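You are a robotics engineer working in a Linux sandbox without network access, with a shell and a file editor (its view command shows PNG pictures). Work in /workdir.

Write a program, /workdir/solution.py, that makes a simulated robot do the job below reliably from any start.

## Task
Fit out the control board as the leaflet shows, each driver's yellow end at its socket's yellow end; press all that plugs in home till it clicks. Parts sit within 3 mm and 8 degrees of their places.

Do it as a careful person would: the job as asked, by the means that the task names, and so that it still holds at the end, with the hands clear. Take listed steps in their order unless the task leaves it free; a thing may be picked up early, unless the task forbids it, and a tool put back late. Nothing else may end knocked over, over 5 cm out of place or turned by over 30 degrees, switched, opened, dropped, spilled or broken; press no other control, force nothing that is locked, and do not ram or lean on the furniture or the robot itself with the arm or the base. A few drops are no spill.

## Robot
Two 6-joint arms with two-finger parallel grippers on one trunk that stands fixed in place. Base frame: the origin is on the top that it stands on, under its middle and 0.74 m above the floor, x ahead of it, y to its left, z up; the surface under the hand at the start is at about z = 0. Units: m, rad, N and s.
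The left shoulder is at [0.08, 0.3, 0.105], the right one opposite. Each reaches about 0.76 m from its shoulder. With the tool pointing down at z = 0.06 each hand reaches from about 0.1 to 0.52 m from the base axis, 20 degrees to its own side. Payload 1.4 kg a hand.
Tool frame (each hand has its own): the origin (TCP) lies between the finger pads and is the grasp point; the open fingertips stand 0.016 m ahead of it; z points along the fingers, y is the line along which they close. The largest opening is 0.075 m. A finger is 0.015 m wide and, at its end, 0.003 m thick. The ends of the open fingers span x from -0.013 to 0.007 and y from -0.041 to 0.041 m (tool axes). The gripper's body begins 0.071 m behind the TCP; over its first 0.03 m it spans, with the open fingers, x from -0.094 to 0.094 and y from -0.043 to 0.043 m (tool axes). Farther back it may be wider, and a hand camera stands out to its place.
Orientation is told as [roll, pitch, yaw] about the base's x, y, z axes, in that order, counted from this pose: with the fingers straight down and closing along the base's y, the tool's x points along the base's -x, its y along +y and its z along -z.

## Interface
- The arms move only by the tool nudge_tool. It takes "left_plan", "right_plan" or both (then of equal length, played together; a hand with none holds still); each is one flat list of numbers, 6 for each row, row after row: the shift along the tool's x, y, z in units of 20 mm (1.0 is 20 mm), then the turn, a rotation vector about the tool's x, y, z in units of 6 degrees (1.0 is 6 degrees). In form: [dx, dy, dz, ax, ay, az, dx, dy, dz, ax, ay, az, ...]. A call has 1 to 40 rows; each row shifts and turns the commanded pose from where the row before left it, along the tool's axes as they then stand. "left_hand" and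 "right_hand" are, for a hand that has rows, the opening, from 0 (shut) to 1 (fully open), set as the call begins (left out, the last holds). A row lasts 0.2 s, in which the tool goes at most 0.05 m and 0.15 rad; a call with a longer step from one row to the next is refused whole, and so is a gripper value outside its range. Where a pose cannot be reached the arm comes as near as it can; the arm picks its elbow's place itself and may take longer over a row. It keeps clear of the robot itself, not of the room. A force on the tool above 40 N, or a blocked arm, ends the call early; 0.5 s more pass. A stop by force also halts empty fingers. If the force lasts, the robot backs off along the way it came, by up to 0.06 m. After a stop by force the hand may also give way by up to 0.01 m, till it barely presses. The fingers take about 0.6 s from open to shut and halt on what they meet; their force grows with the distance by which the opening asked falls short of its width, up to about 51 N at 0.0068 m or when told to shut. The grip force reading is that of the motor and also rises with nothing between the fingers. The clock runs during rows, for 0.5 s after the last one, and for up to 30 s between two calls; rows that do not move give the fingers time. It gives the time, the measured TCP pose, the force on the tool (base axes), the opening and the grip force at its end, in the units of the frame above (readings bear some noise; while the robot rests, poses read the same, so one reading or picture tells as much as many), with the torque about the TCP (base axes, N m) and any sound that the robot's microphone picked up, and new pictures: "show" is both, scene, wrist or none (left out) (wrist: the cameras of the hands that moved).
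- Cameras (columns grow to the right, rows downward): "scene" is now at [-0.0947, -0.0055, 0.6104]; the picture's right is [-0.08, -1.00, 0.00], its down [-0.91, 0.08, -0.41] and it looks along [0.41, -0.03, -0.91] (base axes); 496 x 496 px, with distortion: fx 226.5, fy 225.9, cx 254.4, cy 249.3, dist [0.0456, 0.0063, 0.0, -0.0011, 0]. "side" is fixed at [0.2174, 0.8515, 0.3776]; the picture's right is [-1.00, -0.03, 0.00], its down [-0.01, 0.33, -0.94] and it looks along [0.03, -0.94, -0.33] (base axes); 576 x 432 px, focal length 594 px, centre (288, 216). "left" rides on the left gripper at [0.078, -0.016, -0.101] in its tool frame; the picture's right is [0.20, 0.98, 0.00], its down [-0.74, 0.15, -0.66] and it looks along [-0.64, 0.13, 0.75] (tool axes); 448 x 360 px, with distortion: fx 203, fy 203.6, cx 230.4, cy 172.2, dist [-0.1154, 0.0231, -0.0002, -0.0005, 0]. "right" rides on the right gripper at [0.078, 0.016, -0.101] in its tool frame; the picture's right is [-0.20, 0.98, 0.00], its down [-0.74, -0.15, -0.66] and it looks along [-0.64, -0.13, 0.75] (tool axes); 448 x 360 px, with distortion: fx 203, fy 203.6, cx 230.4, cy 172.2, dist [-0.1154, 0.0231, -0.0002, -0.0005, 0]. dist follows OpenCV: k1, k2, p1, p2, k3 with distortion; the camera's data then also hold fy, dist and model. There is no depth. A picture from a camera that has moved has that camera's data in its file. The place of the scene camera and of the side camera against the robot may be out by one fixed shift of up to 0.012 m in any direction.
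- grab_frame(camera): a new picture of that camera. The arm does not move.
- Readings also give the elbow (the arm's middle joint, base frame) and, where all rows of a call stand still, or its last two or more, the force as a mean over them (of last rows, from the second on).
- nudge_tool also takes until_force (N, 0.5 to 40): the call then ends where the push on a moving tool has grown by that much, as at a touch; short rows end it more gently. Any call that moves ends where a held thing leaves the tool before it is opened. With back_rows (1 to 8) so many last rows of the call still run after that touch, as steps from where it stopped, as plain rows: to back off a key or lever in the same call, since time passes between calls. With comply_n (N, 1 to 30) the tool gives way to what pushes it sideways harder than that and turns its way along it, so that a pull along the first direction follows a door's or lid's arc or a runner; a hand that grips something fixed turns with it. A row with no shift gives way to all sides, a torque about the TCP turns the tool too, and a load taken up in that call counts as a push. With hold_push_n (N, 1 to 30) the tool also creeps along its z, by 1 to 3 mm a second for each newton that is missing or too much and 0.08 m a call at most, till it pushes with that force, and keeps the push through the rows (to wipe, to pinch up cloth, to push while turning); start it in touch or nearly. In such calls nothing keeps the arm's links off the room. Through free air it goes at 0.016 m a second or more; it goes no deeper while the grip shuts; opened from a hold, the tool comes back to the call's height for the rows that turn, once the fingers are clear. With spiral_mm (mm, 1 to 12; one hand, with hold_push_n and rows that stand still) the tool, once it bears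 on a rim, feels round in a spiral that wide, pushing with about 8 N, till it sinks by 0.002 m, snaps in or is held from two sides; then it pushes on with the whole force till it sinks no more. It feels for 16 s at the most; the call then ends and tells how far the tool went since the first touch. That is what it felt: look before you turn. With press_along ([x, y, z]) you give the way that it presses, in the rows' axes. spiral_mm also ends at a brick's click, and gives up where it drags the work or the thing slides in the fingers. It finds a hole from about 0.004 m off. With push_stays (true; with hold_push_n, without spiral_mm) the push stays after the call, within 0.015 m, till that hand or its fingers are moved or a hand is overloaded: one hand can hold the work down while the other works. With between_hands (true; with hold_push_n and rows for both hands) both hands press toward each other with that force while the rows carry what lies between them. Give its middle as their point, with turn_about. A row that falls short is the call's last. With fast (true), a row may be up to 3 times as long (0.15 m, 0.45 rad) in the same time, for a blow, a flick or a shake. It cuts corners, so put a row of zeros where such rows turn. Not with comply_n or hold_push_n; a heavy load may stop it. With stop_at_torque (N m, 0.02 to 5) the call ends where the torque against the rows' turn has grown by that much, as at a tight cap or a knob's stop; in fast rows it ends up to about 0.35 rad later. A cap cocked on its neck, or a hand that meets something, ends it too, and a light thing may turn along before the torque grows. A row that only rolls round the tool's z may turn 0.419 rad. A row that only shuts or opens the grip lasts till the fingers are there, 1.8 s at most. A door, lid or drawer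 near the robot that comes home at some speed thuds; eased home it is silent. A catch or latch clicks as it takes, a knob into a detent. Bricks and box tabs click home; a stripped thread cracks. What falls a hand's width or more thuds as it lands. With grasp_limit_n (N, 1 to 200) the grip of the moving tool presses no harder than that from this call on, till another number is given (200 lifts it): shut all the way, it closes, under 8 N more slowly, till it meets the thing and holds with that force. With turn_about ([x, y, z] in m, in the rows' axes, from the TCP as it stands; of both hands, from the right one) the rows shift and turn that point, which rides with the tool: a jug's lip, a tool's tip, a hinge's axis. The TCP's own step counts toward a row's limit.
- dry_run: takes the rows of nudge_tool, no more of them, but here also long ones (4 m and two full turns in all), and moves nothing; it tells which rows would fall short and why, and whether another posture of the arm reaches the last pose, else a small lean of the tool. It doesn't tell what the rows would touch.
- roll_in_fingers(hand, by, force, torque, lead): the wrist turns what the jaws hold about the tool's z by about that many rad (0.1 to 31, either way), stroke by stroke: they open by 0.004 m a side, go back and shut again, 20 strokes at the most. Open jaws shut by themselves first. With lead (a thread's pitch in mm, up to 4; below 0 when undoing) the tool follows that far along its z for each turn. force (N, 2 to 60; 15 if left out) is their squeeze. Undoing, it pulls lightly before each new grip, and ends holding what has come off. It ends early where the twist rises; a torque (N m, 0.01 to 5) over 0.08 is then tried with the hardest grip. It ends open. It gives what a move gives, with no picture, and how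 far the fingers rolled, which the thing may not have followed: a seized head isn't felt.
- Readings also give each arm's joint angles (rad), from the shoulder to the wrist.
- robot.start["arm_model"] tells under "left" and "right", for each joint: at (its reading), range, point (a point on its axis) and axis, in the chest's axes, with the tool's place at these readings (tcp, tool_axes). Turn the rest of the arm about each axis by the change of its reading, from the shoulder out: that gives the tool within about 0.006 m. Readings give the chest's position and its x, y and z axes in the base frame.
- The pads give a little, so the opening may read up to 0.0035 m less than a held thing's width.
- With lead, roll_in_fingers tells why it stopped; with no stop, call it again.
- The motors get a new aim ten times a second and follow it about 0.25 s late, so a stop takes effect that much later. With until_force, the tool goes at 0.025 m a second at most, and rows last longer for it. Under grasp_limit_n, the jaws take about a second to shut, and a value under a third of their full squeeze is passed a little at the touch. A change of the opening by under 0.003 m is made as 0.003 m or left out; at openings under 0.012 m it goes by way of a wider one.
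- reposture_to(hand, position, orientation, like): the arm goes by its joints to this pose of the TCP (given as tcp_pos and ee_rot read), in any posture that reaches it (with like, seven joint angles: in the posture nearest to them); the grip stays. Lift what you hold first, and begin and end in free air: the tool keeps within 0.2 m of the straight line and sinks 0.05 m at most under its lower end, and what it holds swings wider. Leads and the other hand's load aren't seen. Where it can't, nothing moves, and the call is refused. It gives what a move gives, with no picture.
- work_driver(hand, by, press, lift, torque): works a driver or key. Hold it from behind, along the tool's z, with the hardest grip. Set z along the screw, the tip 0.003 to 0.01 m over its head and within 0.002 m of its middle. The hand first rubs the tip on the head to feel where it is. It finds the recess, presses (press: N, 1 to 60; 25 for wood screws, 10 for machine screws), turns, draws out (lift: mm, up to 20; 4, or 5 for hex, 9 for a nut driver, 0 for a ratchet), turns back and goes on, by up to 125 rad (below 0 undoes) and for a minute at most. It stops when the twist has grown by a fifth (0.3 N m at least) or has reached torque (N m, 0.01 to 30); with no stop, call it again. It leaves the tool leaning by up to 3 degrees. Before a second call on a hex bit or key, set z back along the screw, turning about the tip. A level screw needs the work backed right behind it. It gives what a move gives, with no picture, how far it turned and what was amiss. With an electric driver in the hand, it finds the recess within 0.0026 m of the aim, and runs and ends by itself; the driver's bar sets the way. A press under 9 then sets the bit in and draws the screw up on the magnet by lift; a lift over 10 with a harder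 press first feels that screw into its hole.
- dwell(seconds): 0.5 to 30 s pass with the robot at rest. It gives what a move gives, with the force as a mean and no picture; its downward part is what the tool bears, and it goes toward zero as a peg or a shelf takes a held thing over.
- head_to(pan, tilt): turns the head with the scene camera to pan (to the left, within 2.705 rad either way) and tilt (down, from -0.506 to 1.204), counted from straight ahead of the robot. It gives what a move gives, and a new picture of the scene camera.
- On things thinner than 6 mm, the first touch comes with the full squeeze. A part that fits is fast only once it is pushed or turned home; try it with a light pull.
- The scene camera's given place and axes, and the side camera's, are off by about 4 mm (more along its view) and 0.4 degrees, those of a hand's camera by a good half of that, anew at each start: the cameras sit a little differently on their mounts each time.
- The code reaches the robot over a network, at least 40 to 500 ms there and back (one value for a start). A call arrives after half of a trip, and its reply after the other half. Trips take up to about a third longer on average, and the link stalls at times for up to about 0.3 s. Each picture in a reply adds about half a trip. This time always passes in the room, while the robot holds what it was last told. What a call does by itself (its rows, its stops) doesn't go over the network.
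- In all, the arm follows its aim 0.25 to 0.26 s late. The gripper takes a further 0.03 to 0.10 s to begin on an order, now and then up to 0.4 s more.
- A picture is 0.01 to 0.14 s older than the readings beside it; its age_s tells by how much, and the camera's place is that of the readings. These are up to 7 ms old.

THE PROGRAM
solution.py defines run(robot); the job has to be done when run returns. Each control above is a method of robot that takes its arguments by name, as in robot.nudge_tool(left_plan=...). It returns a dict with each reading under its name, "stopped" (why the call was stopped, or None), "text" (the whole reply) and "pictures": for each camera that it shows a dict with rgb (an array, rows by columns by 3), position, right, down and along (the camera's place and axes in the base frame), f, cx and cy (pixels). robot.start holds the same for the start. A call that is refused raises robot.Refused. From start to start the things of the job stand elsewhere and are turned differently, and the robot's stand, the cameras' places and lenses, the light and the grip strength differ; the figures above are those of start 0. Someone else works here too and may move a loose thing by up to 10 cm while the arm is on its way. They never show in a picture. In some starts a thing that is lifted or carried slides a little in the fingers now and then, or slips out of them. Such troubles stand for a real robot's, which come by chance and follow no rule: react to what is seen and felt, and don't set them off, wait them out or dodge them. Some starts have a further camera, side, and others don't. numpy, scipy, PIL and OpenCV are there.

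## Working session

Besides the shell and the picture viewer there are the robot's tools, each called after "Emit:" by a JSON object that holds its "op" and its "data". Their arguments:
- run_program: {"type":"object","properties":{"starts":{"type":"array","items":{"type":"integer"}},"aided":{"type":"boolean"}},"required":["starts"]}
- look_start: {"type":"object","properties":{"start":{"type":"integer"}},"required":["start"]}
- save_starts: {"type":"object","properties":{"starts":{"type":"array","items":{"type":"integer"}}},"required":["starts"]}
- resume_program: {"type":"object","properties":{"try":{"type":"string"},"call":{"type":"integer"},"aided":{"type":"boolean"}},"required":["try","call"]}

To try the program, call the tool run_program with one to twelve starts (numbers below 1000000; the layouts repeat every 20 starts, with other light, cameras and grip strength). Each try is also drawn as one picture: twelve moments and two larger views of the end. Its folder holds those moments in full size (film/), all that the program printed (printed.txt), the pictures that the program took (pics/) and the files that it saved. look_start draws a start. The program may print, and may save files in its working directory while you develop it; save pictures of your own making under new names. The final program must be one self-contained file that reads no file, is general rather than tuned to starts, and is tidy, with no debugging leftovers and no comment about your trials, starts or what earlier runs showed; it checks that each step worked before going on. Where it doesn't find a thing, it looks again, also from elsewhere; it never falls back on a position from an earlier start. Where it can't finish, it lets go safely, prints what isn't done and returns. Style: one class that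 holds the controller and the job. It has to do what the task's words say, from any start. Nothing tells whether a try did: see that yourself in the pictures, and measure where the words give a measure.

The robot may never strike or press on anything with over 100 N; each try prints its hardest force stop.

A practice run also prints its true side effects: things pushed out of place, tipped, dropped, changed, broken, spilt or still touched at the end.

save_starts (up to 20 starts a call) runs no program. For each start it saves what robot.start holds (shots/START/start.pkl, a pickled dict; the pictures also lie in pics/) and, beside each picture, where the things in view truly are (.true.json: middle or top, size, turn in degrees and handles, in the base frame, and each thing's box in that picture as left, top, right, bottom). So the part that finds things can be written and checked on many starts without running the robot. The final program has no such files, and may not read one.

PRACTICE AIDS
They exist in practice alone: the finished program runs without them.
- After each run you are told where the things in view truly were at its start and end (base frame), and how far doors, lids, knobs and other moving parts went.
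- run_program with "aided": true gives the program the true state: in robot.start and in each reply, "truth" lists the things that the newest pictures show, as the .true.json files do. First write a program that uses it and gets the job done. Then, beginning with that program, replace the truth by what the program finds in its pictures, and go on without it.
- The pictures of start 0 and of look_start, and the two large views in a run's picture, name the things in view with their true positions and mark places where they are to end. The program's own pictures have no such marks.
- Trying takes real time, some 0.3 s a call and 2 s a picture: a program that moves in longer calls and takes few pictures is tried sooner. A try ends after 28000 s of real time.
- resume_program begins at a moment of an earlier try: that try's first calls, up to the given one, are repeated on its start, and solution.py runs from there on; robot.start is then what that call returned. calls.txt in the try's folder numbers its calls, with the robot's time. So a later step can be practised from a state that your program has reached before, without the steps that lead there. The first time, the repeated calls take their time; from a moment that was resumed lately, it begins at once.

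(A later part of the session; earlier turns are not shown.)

```bash
cd /workdir; cat src/c_models.py
```

```text
from b_shapes import *


# ---------------------------------------------------------------- the robot's own shape

# Cross-sections of a finger from its tip back: z, x from, x to, inner face, outer face.
FINGER = ((15.2, -3.4, 6.5, 0, 2.5), (13.7, -5.3, 6.9, 0, 2.8), (-7.5, -24.2, 6.8, 0.3, 6.4),
          (-22.3, -37.4, 7.1, 1.3, 11.1), (-47.3, -59.6, 7.1, 2.7, 21.8), (-57.3, -81, 6, 3.5, 27.1),
          (-64, -92, 7, 3.5, 28))
TIP = np.array([1.5, 0, 15.2]) * MM


def hand_shape(hand, inner, outer=None):
    """A hand with its fingers at an opening, or with the room they sweep between two openings."""
    inner, outer = inner / MM / 2, (outer or inner) / MM / 2
    pieces = []
    for side in (-1, 1):
        cuts = [(z, x0, x1, *sorted((side * (inner + y0), side * (outer + y1)))) for z, x0, x1, y0, y1 in FINGER]
        pieces += [wedge(low, high, 'finger' if low[0] > -50 else 'unknown') for high, low in zip(cuts, cuts[1:])]
    body = [block((-96, 9), span(0, 2 * max(48, outer + 30)), (-100, -60)), block((-76, -12), (-32, 32), (-170, -100))]
    camera = [block((64, 98), span(-16 * SIDE[hand], 30), (-121, -87)),
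              block((-12, 70), span(-8 * SIDE[hand], 28), (-135, -105))]
    return solid(pieces + body, pieces + body + camera, blunt=0.1)


def hand_balls(hand, steps):
    """Points on a shut hand with their radii, and the side to which each moves as it opens."""
    corners = hand_shape(hand, 0).corners
    groups = [([1], 0, -1), ([7], 0, 1), ([0], 0, -1), ([6], 0, 1), ([2, 3], 1, -1), ([8, 9], 1, 1),
              ([4], 2, -1), ([10], 2, 1), ([12, 13, 14, 15], 2, 0)]
    rows = [(*point, (0, 2 * MM, 5 * MM)[level], side)
            for which, level, side in groups for point in skin(corners[which], steps[level])]
    rows = np.unique(np.round(rows, 4), axis=0)
    return Record(points=rows[:, :3], radii=rows[:, 3], sides=rows[:, 4:] * Y_AXIS / 2)


ARM_SHAPES = [solid([block((-48, 48), (-48, 48), (-105, 45))]), solid([block((-45, 45), (-42, 42), (-45, 305))]),
              solid([block((-55, 45), (-38, 38), (-40, 285))]), solid([block((-75, 45), (-42, 42), (-35, 110))])]
ARM_BALLS = [(1, (0.1, 0.18, 0.264), 0.05), (2, (0.07, 0.13, 0.19, 0.25), 0.042), (3, (0.037, 0.074), 0.045)]
STAND = solid([block((-120, 65), (-50, 50), (0, 700))] + [block((15, 105), span(y, 220), (0, 20)) for y in (-305, 305)]
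              + [block((10, 110), span(y, 100), (0, 100)) for y in (-300, 300)])
TABLE = solid([block((-300, 1200), (-1200, 1200), (-300, 0))])


# ---------------------------------------------------------------- the things of the job

HALF_TURN = pose(np.diag([-1.0, -1.0, 1.0]))
DRIVER_SOCKETS, FUSE_HOLDERS = (-72, -36, 0, 36, 72), (-88, -56, -24)


def slot(x, y, width, length, top):
    return block(span(x, width), span(y, length), (top - 1, top + 0.02), 'slot')


def board_shape():
    """The control board: x runs toward the extruder socket, y toward the terminals."""
    body = [block((-125, 125), (-85, 85), (0, 34), 'case'), block((-112.3, 112.3), (-72.2, 72.2), (38.4, 40), 'pcb'),
            block(span(22, 30.3), span(-43, 30.3), (40, 51.1), 'black'),
            block(span(72, 9.3), span(-43, 28.3), (40, 49.1), 'cream')]
    details = [slot(72, -43, 2.7, 22.2, 49.1), block(span(90, 13.35), (-85.02, -84), span(18, 5.5), 'slot')]
    details += [block(span(5.5 * k - 20, 2.8), (-85.02, -84), span(16, 17.1), 'slot') for k in range(12)]
    marks = [(10, -33, 51), (34, -33, 51), (72, -39, 49), (90, -85, 18), (-20, -85, 16), (40, -85, 16)]
    bounds = [block((-82, 82), (46, 70), (40, 51.1))]
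    for x in DRIVER_SOCKETS:
        body += [block(span(x, 19.5), span(26, 27.4), (40, 49), 'black')]
        details += [slot(x - 6.35, 26, 2.9, 21.6, 49), slot(x + 6.35, 26, 2.9, 21.6, 49),
                    block(span(x, 19.54), span(38.2, 3.04), (40, 49.1), 'yellow'),
                    rod(x, 50, 3.55, (40, 49.2), 'black'), rod(x, 50, 3.55, (49.2, 49.5), 'white'),
                    block(span(x, 18), span(65.5, 9), (40, 51.1), 'terminal')]
        marks += [(x, 42, 49), (x, 12, 49), (x, 65, 51)]
    for x in FUSE_HOLDERS:
        body += [block(span(x, 9.3), span(-43, 23.3), (40, 50.1), 'black')]
        details += [slot(x, -43, 2.9, 16.8, 50.1)]
        marks += [(x, -38, 50)]
    for x, width, length in ((-80, 7.8, 5.8), (-50, 11.8, 5.8), (-2, 15.8, 15.8), (44, 9.9, 7.9), (82, 14, 6)):
        details += [block(span(x, width), span(-13 if x == -80 else -12, length), (40, 41.7), 'black')]
        marks += [(x, -12, 42)]
    for s in (-1, 1):
        details += [rod(s * 102, 26, 5.5, (40, 43.1), 'steel'), rod(s * 102, 26, 2.3, (40, 59.5), 'steel'),
                    slot(22 + s * 8, -43, 2.9, 16.7, 51.1),
                    rod(s * 106, -66, 2.9, (40, 41), 'steel'), rod(s * 106, 66, 2.9, (40, 41), 'steel')]
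        bounds += [block(span(s * 102, 6), span(26, 6), (40, 60))]
        marks += [(s * 102, 26, 43), (s * 112, -72, 40), (s * 112, 72, 40), (s * 125, -85, 34)]
    return solid(body + details, body + bounds, marks=np.array(marks) * MM, blunt=0.1)


def driver_shape(colour):
    """Like every part: the plane z = 0 meets its seat, and it plugs in along -z."""
    body = [block(span(0, 15.2), span(0, 20.3), (2.5, 4.1), 'white'), block(span(0, 14), (5.3, 10), (4.1, 10), 'yellow')]
    details = [block(span(0, 10.4), (-10, 4), (4.1, 7.1), colour)]
    details += [block(span(k * 2.925, 1.3), (-10, 4), (4.1, 16), colour) for k in range(-2, 3)]
    bounds = [block(span(0, 13), (-10, 4), (4.1, 16))]
    for x in (-6.35, 6.35):
        body += [block(span(x, 2.5), span(0, 20.3), (0, 2.5), 'black')]
        details += [block(span(x, 0.64), span((k - 3.5) * 2.54, 0.64), (-6, 0), 'gold') for k in range(8)]
        bounds += [block(span(x, 0.64), span(0, 18.4), (-6, 0))]
    return solid(body + details, body + bounds, kind='driver', colour=colour, twins=[np.eye(4)], plug=6 * MM, blunt=0.1)


def fuse_shape(colour):
    pieces = [block(span(0, 4), span(0, 18.5), (0, 10.5), colour), block(span(0, 5), span(0, 19), (10.5, 12.5), colour)]
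    pieces += [block(span(0, 0.8), span(y, 5.2), (-7, 0), 'steel') for y in (-4.65, 4.65)]
    return solid(pieces, kind='fuse', colour=colour, twins=[np.eye(4), HALF_TURN], plug=7 * MM, blunt=0.1)


def relay_shape():
    pieces = [block(span(0, 28), span(0, 28), (0, 25), 'orange')]
    pieces += [block(span(x, 0.8), span(y, 6.3), (-9, 0), 'steel') for x in (-8, 8) for y in (-4.3, 4.3)]
    return solid(pieces, kind='relay', colour='orange', twins=[np.eye(4), HALF_TURN], plug=9 * MM, blunt=0.1)


def radio_shape():
    pieces = [block(span(0, 1.6), span(0, 25), (0, 22), 'purple'), block(span(0, 6), span(0, 25), (22, 32), 'purple'),
              block(span(0, 1.6), span(0, 21), (-6, 0), 'purple')]
    return solid(pieces, kind='radio', colour='purple', twins=[np.eye(4), HALF_TURN], plug=6 * MM, blunt=0.1)


def stick_shape():
    pieces = [block(span(0, 18), span(0, 9), (0, 40), 'ivory'), block(span(0, 12), span(0, 4.5), (-12, 0), 'steel')]
    return solid(pieces, kind='stick', colour='ivory', twins=[np.eye(4), HALF_TURN], plug=12 * MM, blunt=0.1)


def bridge_shape():
    deck = [block(span(0, 220), span(0, 46), (30, 40), 'grey')]
    details = [rod(x, 0, 19, (29.98, 40.02), 'black', 16) for x in (-52, 0, 52)]
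    details += [rod(x, 0, 5.5, (0, 30), 'grey') for x in (-102, 102)]
    legs = [block(span(x, 11), span(0, 11), (0, 30)) for x in (-102, 102)]
    return solid(deck + details, deck + legs, kind='bridge', colour='grey', twins=[np.eye(4), HALF_TURN], plug=17 * MM,
                 blunt=0.1)


def holder(x, y, width, length, top, slots, long):
    return [block(span(x, width), span(y, length), (9, top), 'pink')] + [slot(x + s, y, 2.9, long, top) for s in slots]


def parts_board_shape(hand):
    """The board with foam holders on one hand's side, its y axis pointing away from the robot."""
    if hand == 'left':
        groups = [holder(x, y, 22.5, 29.3, 19, (-6.35, 6.35), 21.6) for x, y in ((-65, -75), (0, -75), (65, -75), (0, 0))]
        groups += [holder(-40, 75, 30.5, 30.5, 20, (-8, 8), 16.7), holder(55, 60, 12, 29, 19, (0,), 22),
                   [block(span(-65, 29.3), span(0, 22.5), (9, 19), 'pink'), slot(-65, -6.35, 21.6, 2.9, 19),
                    slot(-65, 6.35, 21.6, 2.9, 19)]]
    else:
        groups = [holder(x, -80, 12.5, 25.5, 20, (0,), 16.8) for x in (-75, -25, 25)]
        groups += [[block(span(x, 4), span(45, 4), (9, 14), 'black')] for x in (-102, 102)]
    plate = block(span(0, 210 if hand == 'left' else 250), (-120, 120), (0, 9), 'ply')
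    marks = np.r_[[g[0].verts[4:].mean(0) for g in groups], plate.verts[4:]]
    return solid([plate] + sum(groups, []), [plate] + [g[0] for g in groups], marks=marks, blunt=0.25)


def leaflet_shape():
    """The leaflet leans back from its foot, which runs along its y axis."""
    return solid([wedge((0, 0, 193, -210, 210), (267, 186, 195, -210, 210))])


LEAFLET_FOOT = solid([block((0, 45), (-210, 210), (0, 1), 'white'), block((-25, 0), (-240, 240), (0, 1), 'wood'),
                      block((0, 45), (-250, -222), (0, 1), 'wood'), block((0, 45), (222, 250), (0, 1), 'wood')])
```

```bash
cd /workdir; cat src/d_vision.py
```

```text
from c_models import *


# ---------------------------------------------------------------- drawing

def lens_of(f, fy, cx, cy, dist, size):
    """A camera's optics, with the rays of its pixels at single and double density."""
    lens = Record(K=np.array([[f, 0, cx], [0, fy, cy], [0, 0, 1]]), f=f, dist=np.array(dist, float), size=size, rays={})
    for fine in (1, 2):
        col, row = np.meshgrid(np.arange(size[0] * fine), np.arange(size[1] * fine))
        jitter = (np.stack([row, col], -1) * 0.381966 % 1 - 0.5) * (fine > 1)
        rays = rays_of(lens, (np.stack([col, row], -1) + 0.5 + jitter) / fine - 0.5).astype(F32)
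        lens.rays[fine] = rays[..., 0].copy(), rays[..., 1].copy()
    (uy, ux), (vy, vx) = map(np.gradient, lens.rays[1])
    lens.stretch = np.stack([vy, -uy, -vx, ux], -1) / (ux * vy - uy * vx)[..., None]
    lens.widest = 1.05 * float(np.hypot(*lens.rays[1]).max())
    return lens


def rays_of(lens, px):
    px = np.asarray(px, float)
    flat = cv2.undistortPointsIter(px.reshape(-1, 1, 2), lens.K, lens.dist, None, None, (1, 12, 0))
    return np.concatenate([flat.reshape(px.shape), np.ones(px.shape[:-1] + (1,))], -1)


def pixels(lens, P):
    depth = np.maximum(P[..., 2], 1e-3)
    x, y = P[..., 0] / depth, P[..., 1] / depth
    r2 = np.minimum(x * x + y * y, lens.widest ** 2)
    k1, k2, p1, p2, k3 = lens.dist
    gain = 1 + r2 * (k1 + r2 * (k2 + r2 * k3))
    return np.stack([lens.K[0, 0] * (x * gain + p2 * r2) + lens.K[0, 2],
                     lens.K[1, 1] * (y * gain + p1 * r2) + lens.K[1, 2]], -1)


def in_picture(lens, px, border=0):
    return ((px >= border) & (px <= np.subtract(lens.size, 1 + border))).all(-1)


def flow(lens, P, pivot):
    """Pixels of camera points, and how they move with a twist about the pivot."""
    px = pixels(lens, P)
    return px, np.moveaxis(pixels(lens, carry(twist(np.eye(6) * 1e-4, pivot), P)) - px, 0, -1) / 1e-4


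def window_of(lens, P, pad):
    px = pixels(lens, P)
    return np.clip([px.min(0) - pad, px.max(0) + pad + 1], 0, lens.size).astype(int)


def crop(image, window, fine=1):
    (x0, y0), (x1, y1) = window * fine
    return image[y0:y1, x0:x1]


def blur(image, sigma):
    return cv2.GaussianBlur(image, (0, 0), sigma).reshape(image.shape) if sigma > 0 else image


def halved(image):
    small = cv2.resize(image, (image.shape[1] // 2, image.shape[0] // 2), interpolation=cv2.INTER_AREA)
    return small.reshape(small.shape[:2] + image.shape[2:])


def render(lens, window, shape, X, others=()):
    """Keys and inverse depth of a shape at double density; other shapes hide it. X leads into the camera's frame."""
    U, V = (crop(g, window, 2) for g in lens.rays[2])
    nearness, keys, own = np.zeros(U.shape, F32), np.zeros(U.shape, np.uint8), None
    for body, Y in [(shape, X), *others]:
        verts = carry(Y, body.verts)
        px = pixels(lens, verts)
        low, high = np.minimum.reduceat(px, body.firsts), np.maximum.reduceat(px, body.firsts)
        pad = 1 + np.minimum(((high - low).max(1, keepdims=True) / 45) ** 2, 200)
        boxes = np.clip(2 * (np.stack([low - pad, high + pad + 1], 1) - window[0]), 0, U.shape[::-1]).astype(int)
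        shown = (boxes[:, 1] > boxes[:, 0]).all(1) & (np.maximum.reduceat(verts[:, 2], body.firsts) > 0.01)
        for k in np.flatnonzero(shown):
            p = body.pieces[k]
            normals = p.normals @ Y[:3, :3].T
            d = p.offsets + normals @ Y[:3, 3]
            planes = (normals / np.where(abs(d) < 1e-9, 1e-9, d)[:, None]).astype(F32)
            u, v, far = crop(U, boxes[k]), crop(V, boxes[k]), crop(nearness, boxes[k]).copy()
            near, ids = np.full(u.shape, np.inf, F32), np.ones(u.shape, np.uint8)
            for a, front, key in zip(planes, d < 0, p.ids):
                w = a[0] * u + a[1] * v + a[2]
                if not front:
                    np.maximum(far, w, out=far)
                    continue
                if own is None:
                    np.copyto(ids, key, where=w < near)
                np.minimum(near, w, out=near)
            hit = (near > far) & (d < 0).any()
            np.copyto(crop(nearness, boxes[k]), near, where=hit)
            np.copyto(crop(keys, boxes[k]), ids, where=hit)
        if own is None:
            own = nearness.copy()
    return keys, own


# ---------------------------------------------------------------- fitting a shape to a picture

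def filled_in(values, weight, sigma):
    """A smooth estimate of the values from the weighted pixels, taken from farther off where there are none."""
    rows, cols = weight.shape
    sums = blur(np.concatenate([values * weight[..., None], weight[..., None]], -1), sigma)
    wide = cv2.resize(blur(cv2.resize(sums, (cols // 3 + 1, rows // 3 + 1)), sigma), (cols, rows))
    sums = sums + 0.02 * wide + 1e-4 * wide.mean((0, 1))
    return sums[..., :-1] / (sums[..., -1:] + 1e-12)


def compare(view, shape, X, others, pivot, soft):
    """Normal equations for the twist that brings the drawn shape onto the picture; shades are fitted along."""
    lens, sigma = view.lens, np.hypot(view.blur, soft)
    window = window_of(lens, carry(X, shape.verts), 6 + 3 * soft)
    if np.diff(window, axis=0).min() < 8:
        return None
    keys, nearness = render(lens, window, shape, X, others)
    shown = np.flatnonzero(np.bincount(keys.ravel(), minlength=3)[2:]) + 2
    cover = np.stack([blur(halved((keys == k).astype(F32)), sigma) for k in (0, 1, *shown)], -1)
    back, known, cover = cover[..., 0], np.clip(1 - 8 * cover[..., 1], 0, 1), cover[..., 2:]
    image = blur(crop(view.rgb, window), soft)
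    moments = np.concatenate([image, (image * image).sum(-1, keepdims=True)], -1)
    ground = filled_in(moments, known * (back > 0.97), 1.5 + soft)
    unrest, ground = np.maximum(ground[..., 3] - (ground[..., :3] ** 2).sum(-1), 0), ground[..., :3]
    weight = known * (back < 0.97) / (1 + back * back * unrest / 300)
    used = weight > 0
    if (used & (back < 0.5)).sum() < 12:
        return None

    a, y, trust, paints = cover[used], (image - back[..., None] * ground)[used], weight[used], shape.colours[shown]
    gain = ((a @ paints * y).sum() + 1) / (((a @ paints) ** 2).sum() + 1)
    stiffness = 1.5 + 15 * soft
    for _ in range(2):
        aw = a.T * trust
        colours = np.linalg.solve(aw @ a + stiffness * np.eye(len(shown)), aw @ y + stiffness * gain * paints)
        trust = weight[used] / (1 + ((y - a @ colours) ** 2).sum(1) / 1500)
    drawn = cover @ colours.astype(F32) + back[..., None] * ground
    rest = image - drawn
    for k in np.flatnonzero((weight[used] @ a > 150) & (soft == 0)):
        drawn += cover[..., k, None] * filled_in(rest, known * cover[..., k] ** 4 + F32(1e-6), 4)
    rest = image - drawn
    error = (rest * rest).sum(-1)

    gx, gy = (cv2.Sobel(drawn, -1, *d, ksize=1) / 2 for d in ((1, 0), (0, 1)))
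    noise = 60 + 0.02 * (gx * gx + gy * gy).sum(-1)
    near = cv2.dilate(nearness, np.ones((int(4 * sigma + 2) | 1,) * 2, np.uint8))[1::2, 1::2]
    used &= near > 0
    u, v = (crop(g, window)[used][:, None] for g in lens.rays[1])
    near, stretch, gx, gy = near[used][:, None], crop(lens.stretch, window)[used], gx[used], gy[used]
    gu, gv = gx * stretch[:, :1] + gy * stretch[:, 2:3], gx * stretch[:, 1:2] + gy * stretch[:, 3:]
    pull = -np.stack([gu, gv, -gu * u - gv * v], -1) * near[..., None]
    lever = np.stack([u, v, 1 + 0 * u], -1) / near[..., None] - pivot
    J = np.concatenate([pull, np.cross(lever, pull)], -1).reshape(-1, 6)
    Jw = J.T * np.repeat((weight / (noise + blur(error, 1.0)))[used], 3)
    info, pull = Jw @ J, Jw @ rest[used].ravel()
    # Neighbouring pixels err alike, so no fit is believed to better than a part of a pixel.
    sharpness = np.trace(info[:2, :2]) / 2 * (norm(pivot) / lens.f) ** 2
    scale = 1 / (4 + sharpness * (shape.blunt * (1 + soft)) ** 2)
    return Record(info=info * scale, pull=pull * scale, cost=float((weight * np.log1p(error / noise)).sum() / weight.sum()))


def align(view, shape, X, others, belief, softs):
    """The pose near X that best fits both the picture and the belief, with the last normal equations."""
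    firmness, fit = np.linalg.inv(belief.cov), None
    for soft, steps in softs:
        for _ in range(steps):
            fit = compare(view, shape, X, others, belief.pivot, soft)
            if fit is None:
                return None
            fit.X = X
            step = np.linalg.solve(fit.info + firmness, fit.pull - firmness @ gap(X, belief.X, belief.pivot))
            X = twist(1.4 * step, belief.pivot) @ X
            if step @ fit.info @ step < 0.3:
                break
    return fit


def traits(rgb):
    grey = rgb.mean(-1, keepdims=True)
    return np.concatenate([(rgb[..., :2] - rgb[..., 1:]) * (110 / (grey + 35)), 45 * np.log(grey + 18)], -1)


def peak_offset(before, at, after):
    return (before - after) / (2 * (before - 2 * at + after) - 1e-9)


def lock(view, shape, X, others, cov, pivot, reach):
    """Moves a large shape onto the picture by matching patches round its marks; also tells how many agree."""
    lens = view.lens
    keys, _ = render(lens, np.array([(0, 0), lens.size]), shape, X, others)
    colours = shape.colours * np.array([1 if k[1] in (5, -1) else 0.6 for k in shape.keys], F32)[:, None]
    hidden, want = halved((keys == 1).astype(F32)), traits(blur(halved(colours[keys]), 0.8))
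    have = cv2.copyMakeBorder(traits(blur(view.rgb, 0.5)), *[reach] * 4, cv2.BORDER_REPLICATE)
    marks, found = carry(X, shape.marks), []
    for mark, px in zip(marks, pixels(lens, marks)):
        if mark[2] < 0.03 or not in_picture(lens, px, 3):
            continue
        window = window_of(lens, mark[None], np.clip(0.015 * lens.f / mark[2], 5, 22))
        if crop(hidden, window).mean() > 0.1:
            continue
        match = cv2.matchTemplate(crop(have, window + [[0], [2 * reach]]), crop(want, window), cv2.TM_CCOEFF_NORMED)
        j, i = np.unravel_index(match.argmax(), match.shape)
        if match[j, i] > 0.4 and 0 < i < 2 * reach and 0 < j < 2 * reach:
            offset = i + peak_offset(*match[j, i - 1:i + 2]), j + peak_offset(*match[j - 1:j + 2, i])
            found.append([*mark, *(px + offset - reach)])
    if len(found) < 3:
        return X, 0
    marks, seen = np.hsplit(np.array(found), [3])
    px, J = flow(lens, marks, pivot)
    firmness = np.linalg.inv(cov)
    picks = np.random.default_rng(0).random((150, len(marks))).argsort()[:, :3]
    At = J[picks].reshape(-1, 6, 6).transpose(0, 2, 1)
    steps = np.linalg.solve(At @ At.transpose(0, 2, 1) + firmness, At @ (seen - px)[picks].reshape(-1, 6, 1))[..., 0]
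    error = ((seen - px - np.einsum('nij,kj->kni', J, steps)) ** 2).sum(-1)
    step = steps[np.argmin(np.minimum(error, 6).sum(1) + 0.3 * (steps @ firmness * steps).sum(1))]
    for _ in range(5):
        px, J = flow(lens, carry(twist(step, pivot), marks), pivot)
        error = ((seen - px) ** 2).sum(-1)
        Jw = J / (1 + error[:, None, None] / 1.5) ** 2
        step += np.linalg.solve(np.einsum('nij,nik->jk', Jw, J) + firmness,
                                np.einsum('nij,ni->j', Jw, seen - px) - firmness @ step)
    return twist(step, pivot) @ X, int((error < 2).sum())


# ---------------------------------------------------------------- finding a shape by its colours

def unlikeness(rgb, colour):
    """How unlike each pixel is to a colour in any shade, from 0 to 2.5."""
    colour = np.array(colour, F32)
    strength = norm(colour)
    bright = strength > 90
    shade = np.clip(rgb @ colour / strength ** 2, 0.5 * bright, 1.25 if bright else 1.6)
    off = rgb - shade[..., None] * colour
    grey = off.mean(-1)
    tint = ((off - grey[..., None]) ** 2).sum(-1) / (7 + 0.07 * strength * shade) ** 2
    return np.minimum(np.log1p((tint + (grey / 22) ** 2 + bright * ((shade - 0.9) / 0.4) ** 2) / 2), 2.5).astype(F32)


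def evidence(rgb, paints, grounds):
    """How much each pixel speaks for each paint rather than for one of the background colours."""
    ground = np.min([unlikeness(rgb, colour) for colour in grounds], 0)
    return np.stack([ground - unlikeness(rgb, PAINT[paint]) for paint in paints], -1)


def grounds_round(view, spot, radius):
    """The main colours in a ring round a camera point."""
    ring = spin(Z_AXIS, np.arange(48) * np.pi / 24)[:, None, :, 0] * radius * np.array([1.05, 1.2, 1.35, 1.5])[:, None]
    px = np.clip(pixels(view.lens, spot + ring @ facing(spot).T), 0, np.subtract(view.lens.size, 1)).astype(int)
    samples = view.rgb[px[..., 1], px[..., 0]].reshape(-1, 3)
    cv2.setRNGSeed(0)
    _, labels, colours = cv2.kmeans(samples, 4, None, (1, 8, 0), 2, cv2.KMEANS_PP_CENTERS)
    return colours[np.bincount(labels.ravel(), minlength=4) > 0.12 * len(samples)] + 1


def stencils_of(shape, size=28, count=160):
    """Where a shape's paints show from many sides."""
    if shape.stencils is None:
        cell = 2.15 * shape.radius / size
        lens = lens_of(0.2 / cell, 0.2 / cell, size / 2 - 0.5, size / 2 - 0.5, np.zeros(5), (size, size))
        k = np.arange(count)
        sides = np.swapaxes(spin(Z_AXIS, k * 2.399963) @ spin(Y_AXIS, np.arccos(1 - (2 * k + 1) / count)), 1, 2)
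        window = np.array([(0, 0), lens.size])
        keys = [render(lens, window, shape, pose(R, 0.2 * Z_AXIS - R @ shape.middle))[0] for R in sides]
        masks = np.array([halved(shape.named[k]).ravel() for k in keys])
        shape.stencils = Record(size=size, cell=cell, sides=sides, masks=masks)
    return shape.stencils


def guesses(view, shape, spot, grounds, favour, keep, turns=24, slack=6):
    """Likely poses of a shape whose middle is near a camera point; favour rates rotations from 0 to 1."""
    stencils = stencils_of(shape)
    size, wide = stencils.size, stencils.size + 2 * slack
    steps = (np.arange(wide) - wide / 2 + 0.5) * stencils.cell
    plane = np.stack([*np.meshgrid(steps, steps), np.zeros((wide, wide))], -1).reshape(-1, 3)
    rolls = facing(spot) @ spin(Z_AXIS, np.arange(turns) * 2 * np.pi / turns)
    points = carry(pose(rolls, spot), plane).reshape(-1, 3)
    window = window_of(view.lens, points, 2)
    if np.diff(window, axis=0).min() < 4:
        return []
    signs = evidence(crop(view.rgb, window), shape.names, grounds) * crop(view.open, window)[..., None]
    signs = blur(signs, 0.5 * stencils.cell * view.lens.f / norm(spot))
    px = (pixels(view.lens, points) - window[0]).astype(F32).reshape(-1, wide, 2)
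    patches = np.stack([cv2.remap(s.copy(), px, None, cv2.INTER_LINEAR) for s in np.moveaxis(signs, -1, 0)], -1)
    patches = patches.reshape(turns, wide, wide, -1)
    shifts = np.array([(i, j) for i in range(0, 2 * slack + 1, 2) for j in range(0, 2 * slack + 1, 2)])
    scores = np.stack([patches[:, j:j + size, i:i + size].reshape(turns, -1) @ stencils.masks.T for i, j in shifts])
    centres = carry(pose(rolls, spot), np.pad(shifts[scores.argmax(0)] - slack, [(0, 0), (0, 0), (0, 1)]) * stencils.cell)
    R, scores = (rolls[:, None] @ stencils.sides).reshape(-1, 3, 3), scores.max(0).ravel()
    scores = scores + 0.2 * abs(scores.max()) * favour(R)
    found = []
    for _ in range(keep):
        k = scores.argmax()
        found.append(pose(R[k], centres.reshape(-1, 3)[k] - R[k] @ shape.middle))
        for twin in shape.twins:
            scores[(R * (R[k] @ twin[:3, :3])).sum((1, 2)) > 1 + 2 * np.cos(0.6)] = -np.inf
    return found


def merit(view, shape, X, others, grounds, reach=0):
    """The best shift of a shape in the picture within reach, the evidence for it, and the pixels it covers."""
    window = window_of(view.lens, carry(X, shape.verts), 2)
    if np.diff(window, axis=0).min() < 4:
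        return X, 0, 0
    masks = halved(shape.named[render(view.lens, window, shape, X, others)[0]])
    wide = window + [[-reach], [reach]]
    inside = np.clip(wide, 0, view.lens.size)
    signs = evidence(crop(view.rgb, inside), shape.names, grounds) * crop(view.open, inside)[..., None]
    signs = np.pad(signs, [*abs(wide - inside).T[::-1], (0, 0)])
    match = sum(cv2.matchTemplate(signs[..., k], masks[..., k], cv2.TM_CCORR) for k in range(masks.shape[-1]))
    j, i = np.unravel_index(match.argmax(), match.shape)
    middle = carry(X, shape.middle)
    ray = rays_of(view.lens, pixels(view.lens, middle) + (i - reach, j - reach))
    return shifted(X, unit(ray) * norm(middle) - middle), float(match[j, i]), float(masks.sum())


PLAN_CELL, PLAN_LOW, PLAN_HIGH = 0.003, np.array([0, -0.7]), np.array([0.8, 0.7])


def plan_pixels(view, camera, height):
    """For the cells of a level grid over the table: their pixels, and whether the picture shows them."""
    x, y = np.meshgrid(*map(np.arange, PLAN_LOW, PLAN_HIGH, [PLAN_CELL] * 2))
    P = carry(inv(camera), np.stack([x, y, np.full(x.shape, height)], -1).reshape(-1, 3)).reshape(x.shape + (3,))
    px = pixels(view.lens, P).astype(F32)
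    shown = in_picture(view.lens, px, 1) & (norm(P[..., :2]) < view.lens.widest * P[..., 2])
    return px * shown[..., None], shown * cv2.remap(view.open, px * shown[..., None], None, cv2.INTER_LINEAR)


def plan_of(views, height, paints, grounds):
    """The evidence for each paint on a level grid, as the mean over pictures given with their cameras."""
    total, weight = 0, 0.05
    for view, camera in views:
        px, shown = plan_pixels(view, camera, height)
        signs = evidence(cv2.remap(view.rgb, px, None, cv2.INTER_LINEAR), paints, grounds)
        total, weight = total + signs * shown[..., None], weight + shown[..., None]
    return (total / weight).astype(F32)


def plan_search(plan, shape, paints, yaws, lying=np.eye(3)):
    """For each turn about the vertical: how well a shape's top view fits the plan at best, and its pose there."""
    size = 2 * int(shape.radius / PLAN_CELL) + 3
    lens = lens_of(5 / PLAN_CELL, 5 / PLAN_CELL, size // 2, size // 2, np.zeros(5), (size, size))
    top_view = pose(DOWN @ lying, 5 * Z_AXIS - DOWN @ lying @ shape.middle)
    masks = halved(shape.named[render(lens, np.array([(0, 0), lens.size]), shape, top_view)[0]])[:, ::-1]
    found = []
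    for yaw in yaws:
        turn = cv2.getRotationMatrix2D((size // 2, size // 2), -np.degrees(yaw), 1)
        match = sum(cv2.filter2D(plan[..., k], -1, cv2.warpAffine(masks[..., shape.names.index(paint)], turn, (size, size)),
                                 borderType=cv2.BORDER_CONSTANT) for k, paint in enumerate(paints))
        j, i = np.unravel_index(match.argmax(), match.shape)
        R = spin(Z_AXIS, yaw) @ lying
        origin = PLAN_LOW + np.array([i, j]) * PLAN_CELL - (R @ shape.middle)[:2]
        found.append((float(match[j, i]), pose(R, [*origin, -(shape.verts @ R[2]).min()])))
    return sorted(found, key=lambda f: -f[0])
```

```bash
cd /workdir; cat src/e_filter.py; cat dev/tcoarse.py
```

```text
from d_vision import *


# ---------------------------------------------------------------- the controller and the job

# Errors of an arm in the filter's state: joint offsets, their drift with posture, sag per N m, camera mount, base.
OFFSET, DRIFT, SAG, MOUNT, BASE = (np.arange(k, min(k + 6, 27)) for k in range(0, 27, 6))
DRIFT_SIZE = 0.0025
ARM_ERRORS = np.r_[[0.035] * 6, [DRIFT_SIZE] * 6, [0.002] * 3, [0.005] * 3, [0.0028] * 3, [0.003] * 3, [0.0007] * 3]
FIRST = {'left': 0, 'right': 27, 'scene': 54, 'things': 60}


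class Job:
    """Holds what is known about the robot and the table, moves the arms and fits the parts."""

    def setup(self, robot):
        self.robot = robot
        self.rng = np.random.default_rng(0)
        self.lenses, self.gains, self.things = {}, {}, []
        self.state = np.zeros(FIRST['things'])
        self.cov = np.diag(np.r_[ARM_ERRORS, ARM_ERRORS, [0.008] * 3, [0.007] * 3] ** 2)
        self.mounts = {h: inv(tool_reading(robot.start, h)) @ camera_reading(robot.start['pictures'][h]) for h in HANDS}
        self.q, self.opening = {}, {}
        self.note(robot.start)
        self.board = self.add('control board', board_shape())

    # ------------------------------------------------------------ the filter

    def add(self, name, shape, **more):
        thing = Record(name=name, shape=shape, X=None, holder=None, cells=np.arange(6) + len(self.state), **more)
        self.state, self.cov = np.pad(self.state, (0, 6)), np.pad(self.cov, (0, 6))
        self.things.append(thing)
        return thing

    def place(self, thing, X, cov, holder=None):
        """Starts the estimate of a thing anew, in the frame of the table or of the hand that holds it."""
        thing.X, thing.holder = X, holder
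        self.cov[thing.cells], self.cov[:, thing.cells] = 0, 0
        self.loosen(thing, cov)

    def loosen(self, thing, cov):
        self.cov[np.ix_(thing.cells, thing.cells)] += cov

    def note(self, reply):
        """Takes in the readings of a reply."""
        self.reply = reply
        for hand in HANDS:
            q = joints_for(hand, tool_reading(reply, hand))[0]
            moved = norm(q - self.q.get(hand, q))
            if moved > 0.002:
                kept, cells = 0.96 * np.exp(-moved / 0.8), FIRST[hand] + DRIFT
                self.state[cells] *= kept
                self.cov[cells] *= kept
                self.cov[:, cells] *= kept
                self.cov[cells, cells] += (1 - kept ** 2) * DRIFT_SIZE ** 2
            self.q[hand], self.opening[hand] = q, reply[hand + '_gripper_width']

    def joint_errors(self, hand, q, state):
        e = state[..., FIRST[hand]:]
        return e[..., OFFSET] + e[..., DRIFT] + e[..., SAG] * gravity_torques(hand, q)

    def tool(self, hand, state=None):
        """Where the tool truly is."""
        state, q = self.state if state is None else state, self.q[hand]
        return shifted(tool_at(hand, q + self.joint_errors(hand, q, state)), state[..., FIRST[hand] + BASE])

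    def joints(self, hand, M):
        """The joint readings at which the tool truly is at these poses, and their room to the limits."""
        q, room = joints_for(hand, shifted(M, -self.state[FIRST[hand] + BASE]))
        q = q - self.joint_errors(hand, q, self.state)
        return q, np.minimum(room + 0.1, np.minimum(q - JOINT_LOW, JOINT_HIGH - q).min(-1))

    def mount(self, hand, state):
        return twist(state[..., FIRST[hand] + MOUNT], self.mounts[hand][:3, 3]) @ self.mounts[hand]

    def camera(self, view, state=None):
        state = self.state if state is None else state
        if view.name == 'scene':
            return twist(state[..., FIRST['scene']:FIRST['things']], view.given[:3, 3]) @ view.given
        return self.tool(view.name, state) @ self.mount(view.name, state)

    def where(self, thing, state=None):
        """A thing's pose in the base frame."""
        X = thing.X
        if state is not None and len(thing.cells):
            X = twist(state[..., thing.cells], carry(X, thing.shape.middle)) @ X
        return X if thing.holder is None else self.tool(thing.holder, state) @ X

    def belief(self, thing, view, state=None, pivot=None):
        """A thing's pose as a camera should see it, how that depends on the state, and how sure it is."""
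        state = self.state if state is None else state
        cells = np.r_[:FIRST['things'], thing.cells]
        states = np.tile(state, (len(cells) + 1, 1))
        states[np.arange(len(cells)) + 1, cells] += 1e-4
        X = inv(self.camera(view, states)) @ self.where(thing, states)
        pivot = carry(X[0], thing.shape.middle) if pivot is None else pivot
        J = np.zeros((6, len(state)))
        J[:, cells] = gap(X[1:], X[0], pivot).T / 1e-4
        return Record(X=X[0], pivot=pivot, J=J, cov=J @ self.cov @ J.T + 1e-10 * np.eye(6))

    def fuse(self, thing, view, fit, pivot):
        """Updates the whole state with the fit of one thing in one picture."""
        state = self.state
        for _ in range(3):
            belief = self.belief(thing, view, state, pivot)
            miss = gap(fit.X, belief.X, pivot) + belief.J @ (state - self.state)
            gain = self.cov @ belief.J.T @ np.linalg.inv(np.eye(6) + fit.info @ belief.cov)
            state = self.state + gain @ (fit.pull + fit.info @ miss)
        self.cov -= gain @ fit.info @ belief.J @ self.cov
        self.state, self.cov = state, (self.cov + self.cov.T) / 2
        for other in self.things:
            if other.X is not None:
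                other.X = twist(state[other.cells], carry(other.X, other.shape.middle)) @ other.X
            state[other.cells] = 0

    # ------------------------------------------------------------ pictures

    def view_of(self, name, picture):
        """A picture at full and at half size."""
        views, rgb = [], picture['rgb'].astype(F32) * self.gains.get(name, F32(1))
        for k in (1, 2):
            optics = (picture['f'] / k, picture.get('fy', picture['f']) / k, (picture['cx'] + 0.5) / k - 0.5,
                      (picture['cy'] + 0.5) / k - 0.5, tuple(picture.get('dist', [0] * 5)), rgb.shape[1::-1])
            if optics not in self.lenses:
                self.lenses[optics] = lens_of(*optics)
            views.append(Record(name=name, rgb=rgb, lens=self.lenses[optics], blur=0.65 if k == 1 else 0.4,
                                given=camera_reading(picture), open=np.ones(rgb.shape[:2], F32)))
            rgb = halved(rgb)
        views[0].half = views[1]
        return views[0]

    def balance(self, name, picture):
        """Sets a camera's colour gains so that the wood in its picture has its usual colour."""
        view = self.masked(self.view_of(name, picture))
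        px, shown = plan_pixels(view, self.camera(view), 0)
        near = (shown > 0.99)[60:-60, 35:190]
        rgb = cv2.remap(view.rgb, px, None, cv2.INTER_LINEAR)[60:-60, 35:190][near]
        wood = rgb[(rgb[:, 0] > 1.05 * rgb[:, 1]) & (rgb[:, 1] > 1.1 * rgb[:, 2]) & (rgb[:, 0] > 70)]
        self.gains[name] = (np.array(PAINT['wood']) / np.median(wood, 0)).astype(F32)

    def masked(self, view, thing=None, things=None):
        """The view with what the robot and known things cover marked as not open."""
        others = self.others(view, thing, things)
        keys, _ = render(view.half.lens, np.array([(0, 0), view.half.lens.size]), TABLE, pose(p=-Z_AXIS), others)
        covered = cv2.dilate((keys == 1).astype(np.uint8), np.ones((3, 3), np.uint8))
        view.open = 1 - cv2.resize(covered.astype(F32), view.lens.size)
        return view

    def arm_shapes(self, hand):
        q = self.q[hand]
        frames = link_frames(hand, q + self.joint_errors(hand, q, self.state))
        return list(zip(ARM_SHAPES, frames)) + [(hand_shape(hand, self.opening[hand]), self.tool(hand))]

    def others(self, view, thing=None, things=None):
        """What may hide a thing in a picture, in the camera's frame."""
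        shapes = [(t.shape, self.where(t)) for t in things or self.things if t is not thing and t.X is not None]
        shapes += self.arm_shapes('left') + self.arm_shapes('right')
        into = inv(self.camera(view))
        return [(shape, into @ X) for shape, X in shapes]

    def sight_fingers(self, view):
        """Learns how the camera sits on its hand from the fingers in its picture."""
        hand = view.name
        fingers = Record(shape=hand_shape(hand, self.opening[hand]), X=np.eye(4), holder=hand, cells=np.arange(0))
        belief = self.belief(fingers, view)
        fit = align(view.half, fingers.shape, belief.X, [], belief, [(4, 10), (2, 8), (0.8, 4)])
        fit = fit and align(view, fingers.shape, fit.X, [], belief, [(0, 6)])
        if fit:
            self.fuse(fingers, view, fit, belief.pivot)

    def sight_large(self, thing, view):
        """Measures the control board or a parts board in a picture; tells whether it was found near its place."""
        belief, others, shape = self.belief(thing, view), self.others(view, thing), thing.shape
        px, J = flow(view.lens, carry(belief.X, shape.marks), belief.pivot)
        shown = in_picture(view.lens, px, 5) & (carry(belief.X, shape.marks)[:, 2] > 0.03)
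        if shown.sum() < 3:
            return False
        doubt = np.sqrt(np.einsum('nij,jk,nik->n', J, belief.cov, J)[shown].max())
        X = belief.X
        if doubt > 3:
            X, _ = lock(view.half, shape, X, others, belief.cov, belief.pivot, int(min(doubt + 3, 26)))
        X, agree = lock(view, shape, X, others, belief.cov + scatter(0.001, 0.005), belief.pivot, 8)
        fit = agree >= 5 and align(view, shape, X, others, belief, [(0, 4)])
        if not fit:
            return False
        miss = gap(fit.X, belief.X, belief.pivot)
        self.log('large', thing.name, view.name, 'doubt', doubt, 'agree', agree, shown.sum(), 'cost', fit.cost, 'miss', miss * 1e3, 'chi', miss @ np.linalg.solve(belief.cov, miss))
        self.fuse(thing, view, fit, belief.pivot)
        return True

    def log(self, *words):
        print(*[np.round(w, 2) if isinstance(w, (float, np.ndarray, np.floating)) else w for w in words], flush=True)
import sys,time,json; sys.path[:0]=['/workdir/src']
from e_filter import *
import pickle
np.set_printoptions(precision=2,suppress=True,linewidth=200)
for s in range(20):
    st=pickle.load(open(f'/workdir/shots/{s}/start.pkl','rb')); j=Job(); j.setup(Record(start=st)); t=time.time(); j.log=lambda *a:None
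    tr=json.load(open(f'/workdir/shots/{s}/pics/000_scene.true.json'))['things']
    for n in ('scene',)+HANDS: j.balance(n,st['pictures'][n])
    v=j.masked(j.view_of('scene',st['pictures']['scene'])); V=[(v,j.camera(v))]; out=[]
    def err(X,name,dy=0):
        c=X[:3,3]; t=min([t for t in tr if t['name']==name],key=lambda t:norm(t['centre']-c),default=None)
        if t: return '%5.1f %5.1f %5.1f'%(*((c-t['centre'])[:2]*1e3),(np.degrees(turn_of(X[:3,:3])[2])-t['yaw']+dy+180)%360-180)
    P=['pcb','black','yellow','case']; f=plan_search(plan_of(V,.043,P,[PAINT['wood'],PAINT['ply'],PAINT['white']]),j.board.shape,P,np.arange(60)*np.pi/30)
    out.append(err(f[0][1],'control board'))
    j.place(j.board,f[0][1],scatter([.01,.01,1e-4],[5e-4,5e-4,.05])); ok=j.sight_large(j.board,v); out.append(str(ok)+err(j.board.X,'control board')); V=[(v,j.camera(v))]
    plan=plan_of(V,.019,['pink','ply'],[PAINT['wood'],PAINT['white']]); plan[...,0]=4*np.maximum(plan[...,0]-np.maximum(plan[...,1],0),-.2); plan[...,1]*=.15
    yb=j.board.X[1,3]
    for h in HANDS:
        side=SIDE[h]*(np.arange(plan.shape[0])*PLAN_CELL+PLAN_LOW[1]-yb)>0
        f=plan_search(plan*side[:,None,None],parts_board_shape(h),['pink','ply'],np.radians(np.arange(-120,-59,2))); out.append(err(f[0][1],'parts board')+' %.0f'%f[0][0])
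    P=['white','wood']; plan=plan_of(V,0,['white'],[PAINT['wood'],PAINT['ply']]); plan=np.concatenate([plan,-plan],-1)
    f=plan_search(plan,LEAFLET_FOOT,P,np.radians(np.arange(-20,21,2))); out.append(err(f[0][1]@pose(p=[.0965,0,0]),'leaflet',-90))
    print(s,*[j.gains[n] for n in j.gains],*out,sep='|')
print(time.time()-t)
```

View /workdir/start0/pics/000_scene.png

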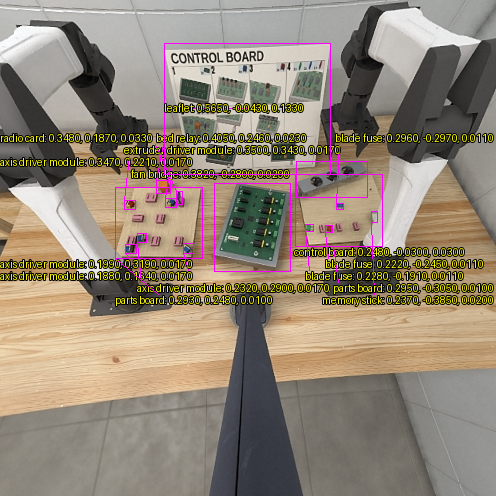

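```bash
cd /workdir; cat dev/mont.py dev/tour.py; python3 -c "
import json
d=json.load(open('shots/0/pics/000_scene.true.json'))
for t in d['things']: print(t)
print({k:v for k,v in d.items() if k!='things'})
"; ls runs
```

```text
import sys,pickle,cv2,numpy as np
def mont(ims,cols,path,labels=None):
    h=max(i.shape[0] for i in ims); w=max(i.shape[1] for i in ims)
    out=np.zeros((h*((len(ims)+cols-1)//cols),w*cols,3),np.uint8)
    for k,i in enumerate(ims):
        i=np.ascontiguousarray(i[...,::-1]).astype(np.uint8)
        if labels: cv2.putText(i,str(labels[k]),(2,13),0,0.45,(0,0,0),3); cv2.putText(i,str(labels[k]),(2,13),0,0.45,(0,255,255),1)
        out[k//cols*h:k//cols*h+i.shape[0],k%cols*w:k%cols*w+i.shape[1]]=i
    cv2.imwrite(path,out)
def zoom(im,f): return cv2.resize(im,None,fx=f,fy=f,interpolation=cv2.INTER_CUBIC)
from base import *
CAM={'left':T(np.array([[0.2038,-0.7384,-0.6428],[0.979,0.155,0.1324],[0.0018,-0.6563,0.7545]]),[0.078,-0.016,-0.101]),
     'right':T(np.array([[-0.2023,-0.7395,-0.642],[0.9793,-0.1517,-0.1339],[0.0016,-0.6558,0.7549]]),[0.078,0.016,-0.101])}
def boxpts(x,y,z): return np.array([[a,b,c] for a in x for b in y for c in z])
HAND=np.vstack([boxpts([-.013,.007],[-.041,0,.041],[.016]),boxpts([-.07,.01],[-.1,0,.1],[-.07,-.1]),boxpts([.06,.11],[-.04,.04],[-.09,-.14]),boxpts([-.09,0],[-.04,.04],[-.15,-.26])])
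PIC=dict(f=203.,fy=203.6,cx=230.4,cy=172.2,dist=[-0.1154,0.0231,-0.0002,-0.0005,0])
class Tour:
    def __init__(s,robot):
        s.robot=robot; s.r=robot.start; s.log=[]; s.rng=np.random.default_rng(0)
        s.truth=robot.start.get('truth'); 
        lf=[t for t in s.truth if t['name']=='leaflet'][0]; s.lf=T(Rz(np.radians(lf['yaw'])),[*lf['centre'][:2],0])
    def clear(s,M,zmin,m=0.025):
        P=ap(M,HAND); L=ap(inv(s.lf),P)
        inl=(abs(L[:,0])<0.21+m)&(L[:,1]>-0.0965+L[:,2]*0.193/0.265-m*1.25)&(L[:,2]<0.265+m)
        return P[:,2].min()>zmin and not inl.any()
    def go(s,h,B,tag=None,show='wrist',**kw):
        P=jpath(h,pose_of(s.r,h),B); rr=rows_of(P)
        while rr:
            last=len(rr)<=240
            s.r=s.robot.nudge_tool(**{h+'_plan':rr[:240]+([0]*6 if last and len(rr)<240 else [])},**({'show':show} if last and tag else {}),**kw); rr=rr[240:]
            if s.r['stopped']: print('stopped',s.r['stopped'])
        if tag: s.keep(tag,h)
    def keep(s,tag,h):
        s.log.append((tag,h,s.r)); pickle.dump(s.log,open('log.pkl','wb'))
    def safe_go(s,h,B,zmin,tag=None,**kw):
        A=pose_of(s.r,h)
        if not all(s.clear(M,zmin-0.012,0.015) for M in jpath(h,A,B)[1:]):
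            qa,qb=ik(h,A)[0],ik(h,B)[0]
            for k in range(3000):
                V=fk(h,np.clip((qa+qb)/2+s.rng.normal(size=6)*0.4*min(1,(k+10)/300),LO+.1,HI-.1))
                if ik(h,V)[1]>0.05 and all(s.clear(M,zmin-0.012,0.015) for M in jpath(h,A,V)[2:]+jpath(h,V,B)): s.go(h,V); break
            else: print('no path',tag); return
        s.go(h,B,tag,**kw)
    def view(s,h,P,d,zmin,n=6000,rmin=0.1,rmax=0.3,up=None):
        best=None; rng=s.rng; qa=q_of(s.r,h)
        for k in range(n):
            dd=unit(unit(d)+rng.normal(size=3)*0.12); r=rng.uniform(rmin,rmax)
            ray=unit([rng.uniform(-.45,.45),rng.uniform(-.55,-.25),1])
            Rm=Rot.align_vectors([-dd],[ray])[0].as_matrix(); Rm=rv(dd*rng.uniform(-np.pi,np.pi))@Rm
            M=T(Rm,np.array(P)+dd*r)@inv(CAM[h]); q,m=ik(h,M)
            if m<0.08 or not s.clear(M,zmin): continue
            c=r+0.004*abs(q-qa).max()
            if best is None or c<best[0]: best=(c,M)
{'name': 'control board', 'centre': [0.248, -0.03, 0.03], 'size': [0.25, 0.17, 0.06], 'yaw': 163.0, 'tilt': 0, 'foot_top_z': [0.0, 0.06], 'box': [214, 183, 290, 271]}
{'name': 'fan bridge', 'centre': [0.382, -0.28, 0.029], 'size': [0.22, 0.046, 0.04], 'yaw': -72.0, 'tilt': 0, 'foot_top_z': [0.009, 0.049], 'box': [296, 161, 367, 197]}
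{'name': 'axis driver module', 'centre': [0.199, 0.319, 0.017], 'size': [0.015, 0.02, 0.022], 'yaw': 88.0, 'tilt': 93, 'foot_top_z': [0.008, 0.025], 'box': [125, 244, 136, 253]}
{'name': 'axis driver module', 'centre': [0.347, 0.221, 0.017], 'size': [0.015, 0.02, 0.022], 'yaw': -110.0, 'tilt': 93, 'foot_top_z': [0.008, 0.025], 'box': [165, 198, 176, 207]}
{'name': 'axis driver module', 'centre': [0.188, 0.164, 0.017], 'size': [0.015, 0.02, 0.022], 'yaw': 136.0, 'tilt': 93, 'foot_top_z': [0.008, 0.025], 'box': [183, 243, 193, 253]}
{'name': 'axis driver module', 'centre': [0.232, 0.29, 0.017], 'size': [0.015, 0.02, 0.022], 'yaw': 90.0, 'tilt': 93, 'foot_top_z': [0.008, 0.025], 'box': [137, 233, 146, 242]}
{'name': 'extruder driver module', 'centre': [0.35, 0.343, 0.017], 'size': [0.015, 0.02, 0.022], 'yaw': -101.0, 'tilt': 93, 'foot_top_z': [0.008, 0.025], 'box': [124, 200, 135, 209]}
{'name': 'blade fuse', 'centre': [0.222, -0.245, 0.011], 'size': [0.005, 0.019, 0.02], 'yaw': 73.0, 'tilt': 87, 'foot_top_z': [0.008, 0.015], 'box': [325, 225, 332, 232]}
{'name': 'blade fuse', 'centre': [0.296, -0.297, 0.011], 'size': [0.005, 0.019, 0.02], 'yaw': 169.0, 'tilt': 87, 'foot_top_z': [0.008, 0.015], 'box': [336, 203, 343, 209]}
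{'name': 'blade fuse', 'centre': [0.228, -0.191, 0.011], 'size': [0.005, 0.019, 0.02], 'yaw': -109.0, 'tilt': 87, 'foot_top_z': [0.008, 0.015], 'box': [305, 224, 313, 231]}
{'name': 'bed relay', 'centre': [0.405, 0.246, 0.023], 'size': [0.028, 0.028, 0.034], 'yaw': 2.0, 'tilt': 90, 'foot_top_z': [0.009, 0.037], 'box': [156, 180, 170, 193]}
{'name': 'radio card', 'centre': [0.348, 0.187, 0.033], 'size': [0.006, 0.025, 0.038], 'yaw': -95.0, 'tilt': 0, 'foot_top_z': [0.014, 0.052], 'box': [176, 191, 182, 204]}
{'name': 'memory stick', 'centre': [0.237, -0.385, 0.02], 'size': [0.018, 0.009, 0.052], 'yaw': -90.0, 'tilt': 90, 'foot_top_z': [0.015, 0.024], 'box': [371, 211, 377, 222]}
{'name': 'parts board', 'centre': [0.295, -0.305, 0.01], 'size': [0.25, 0.24, 0.02], 'yaw': -90.0, 'tilt': 0, 'foot_top_z': [0.0, 0.02], 'box': [295, 174, 382, 246]}
{'name': 'parts board', 'centre': [0.293, 0.248, 0.01], 'size': [0.21, 0.24, 0.02], 'yaw': -95.0, 'tilt': 0, 'foot_top_z': [0.0, 0.02], 'box': [115, 187, 202, 258]}
{'name': 'leaflet', 'centre': [0.565, -0.043, 0.133], 'size': [0.42, 0.193, 0.265], 'yaw': -91.0, 'tilt': 0, 'foot_top_z': [0.0, 0.265], 'box': [164, 43, 330, 174]}
{'time_s': 0.0}
002_start1
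003_start0
004_start0
005_start0
005_start2
005_start4
006_start0
```

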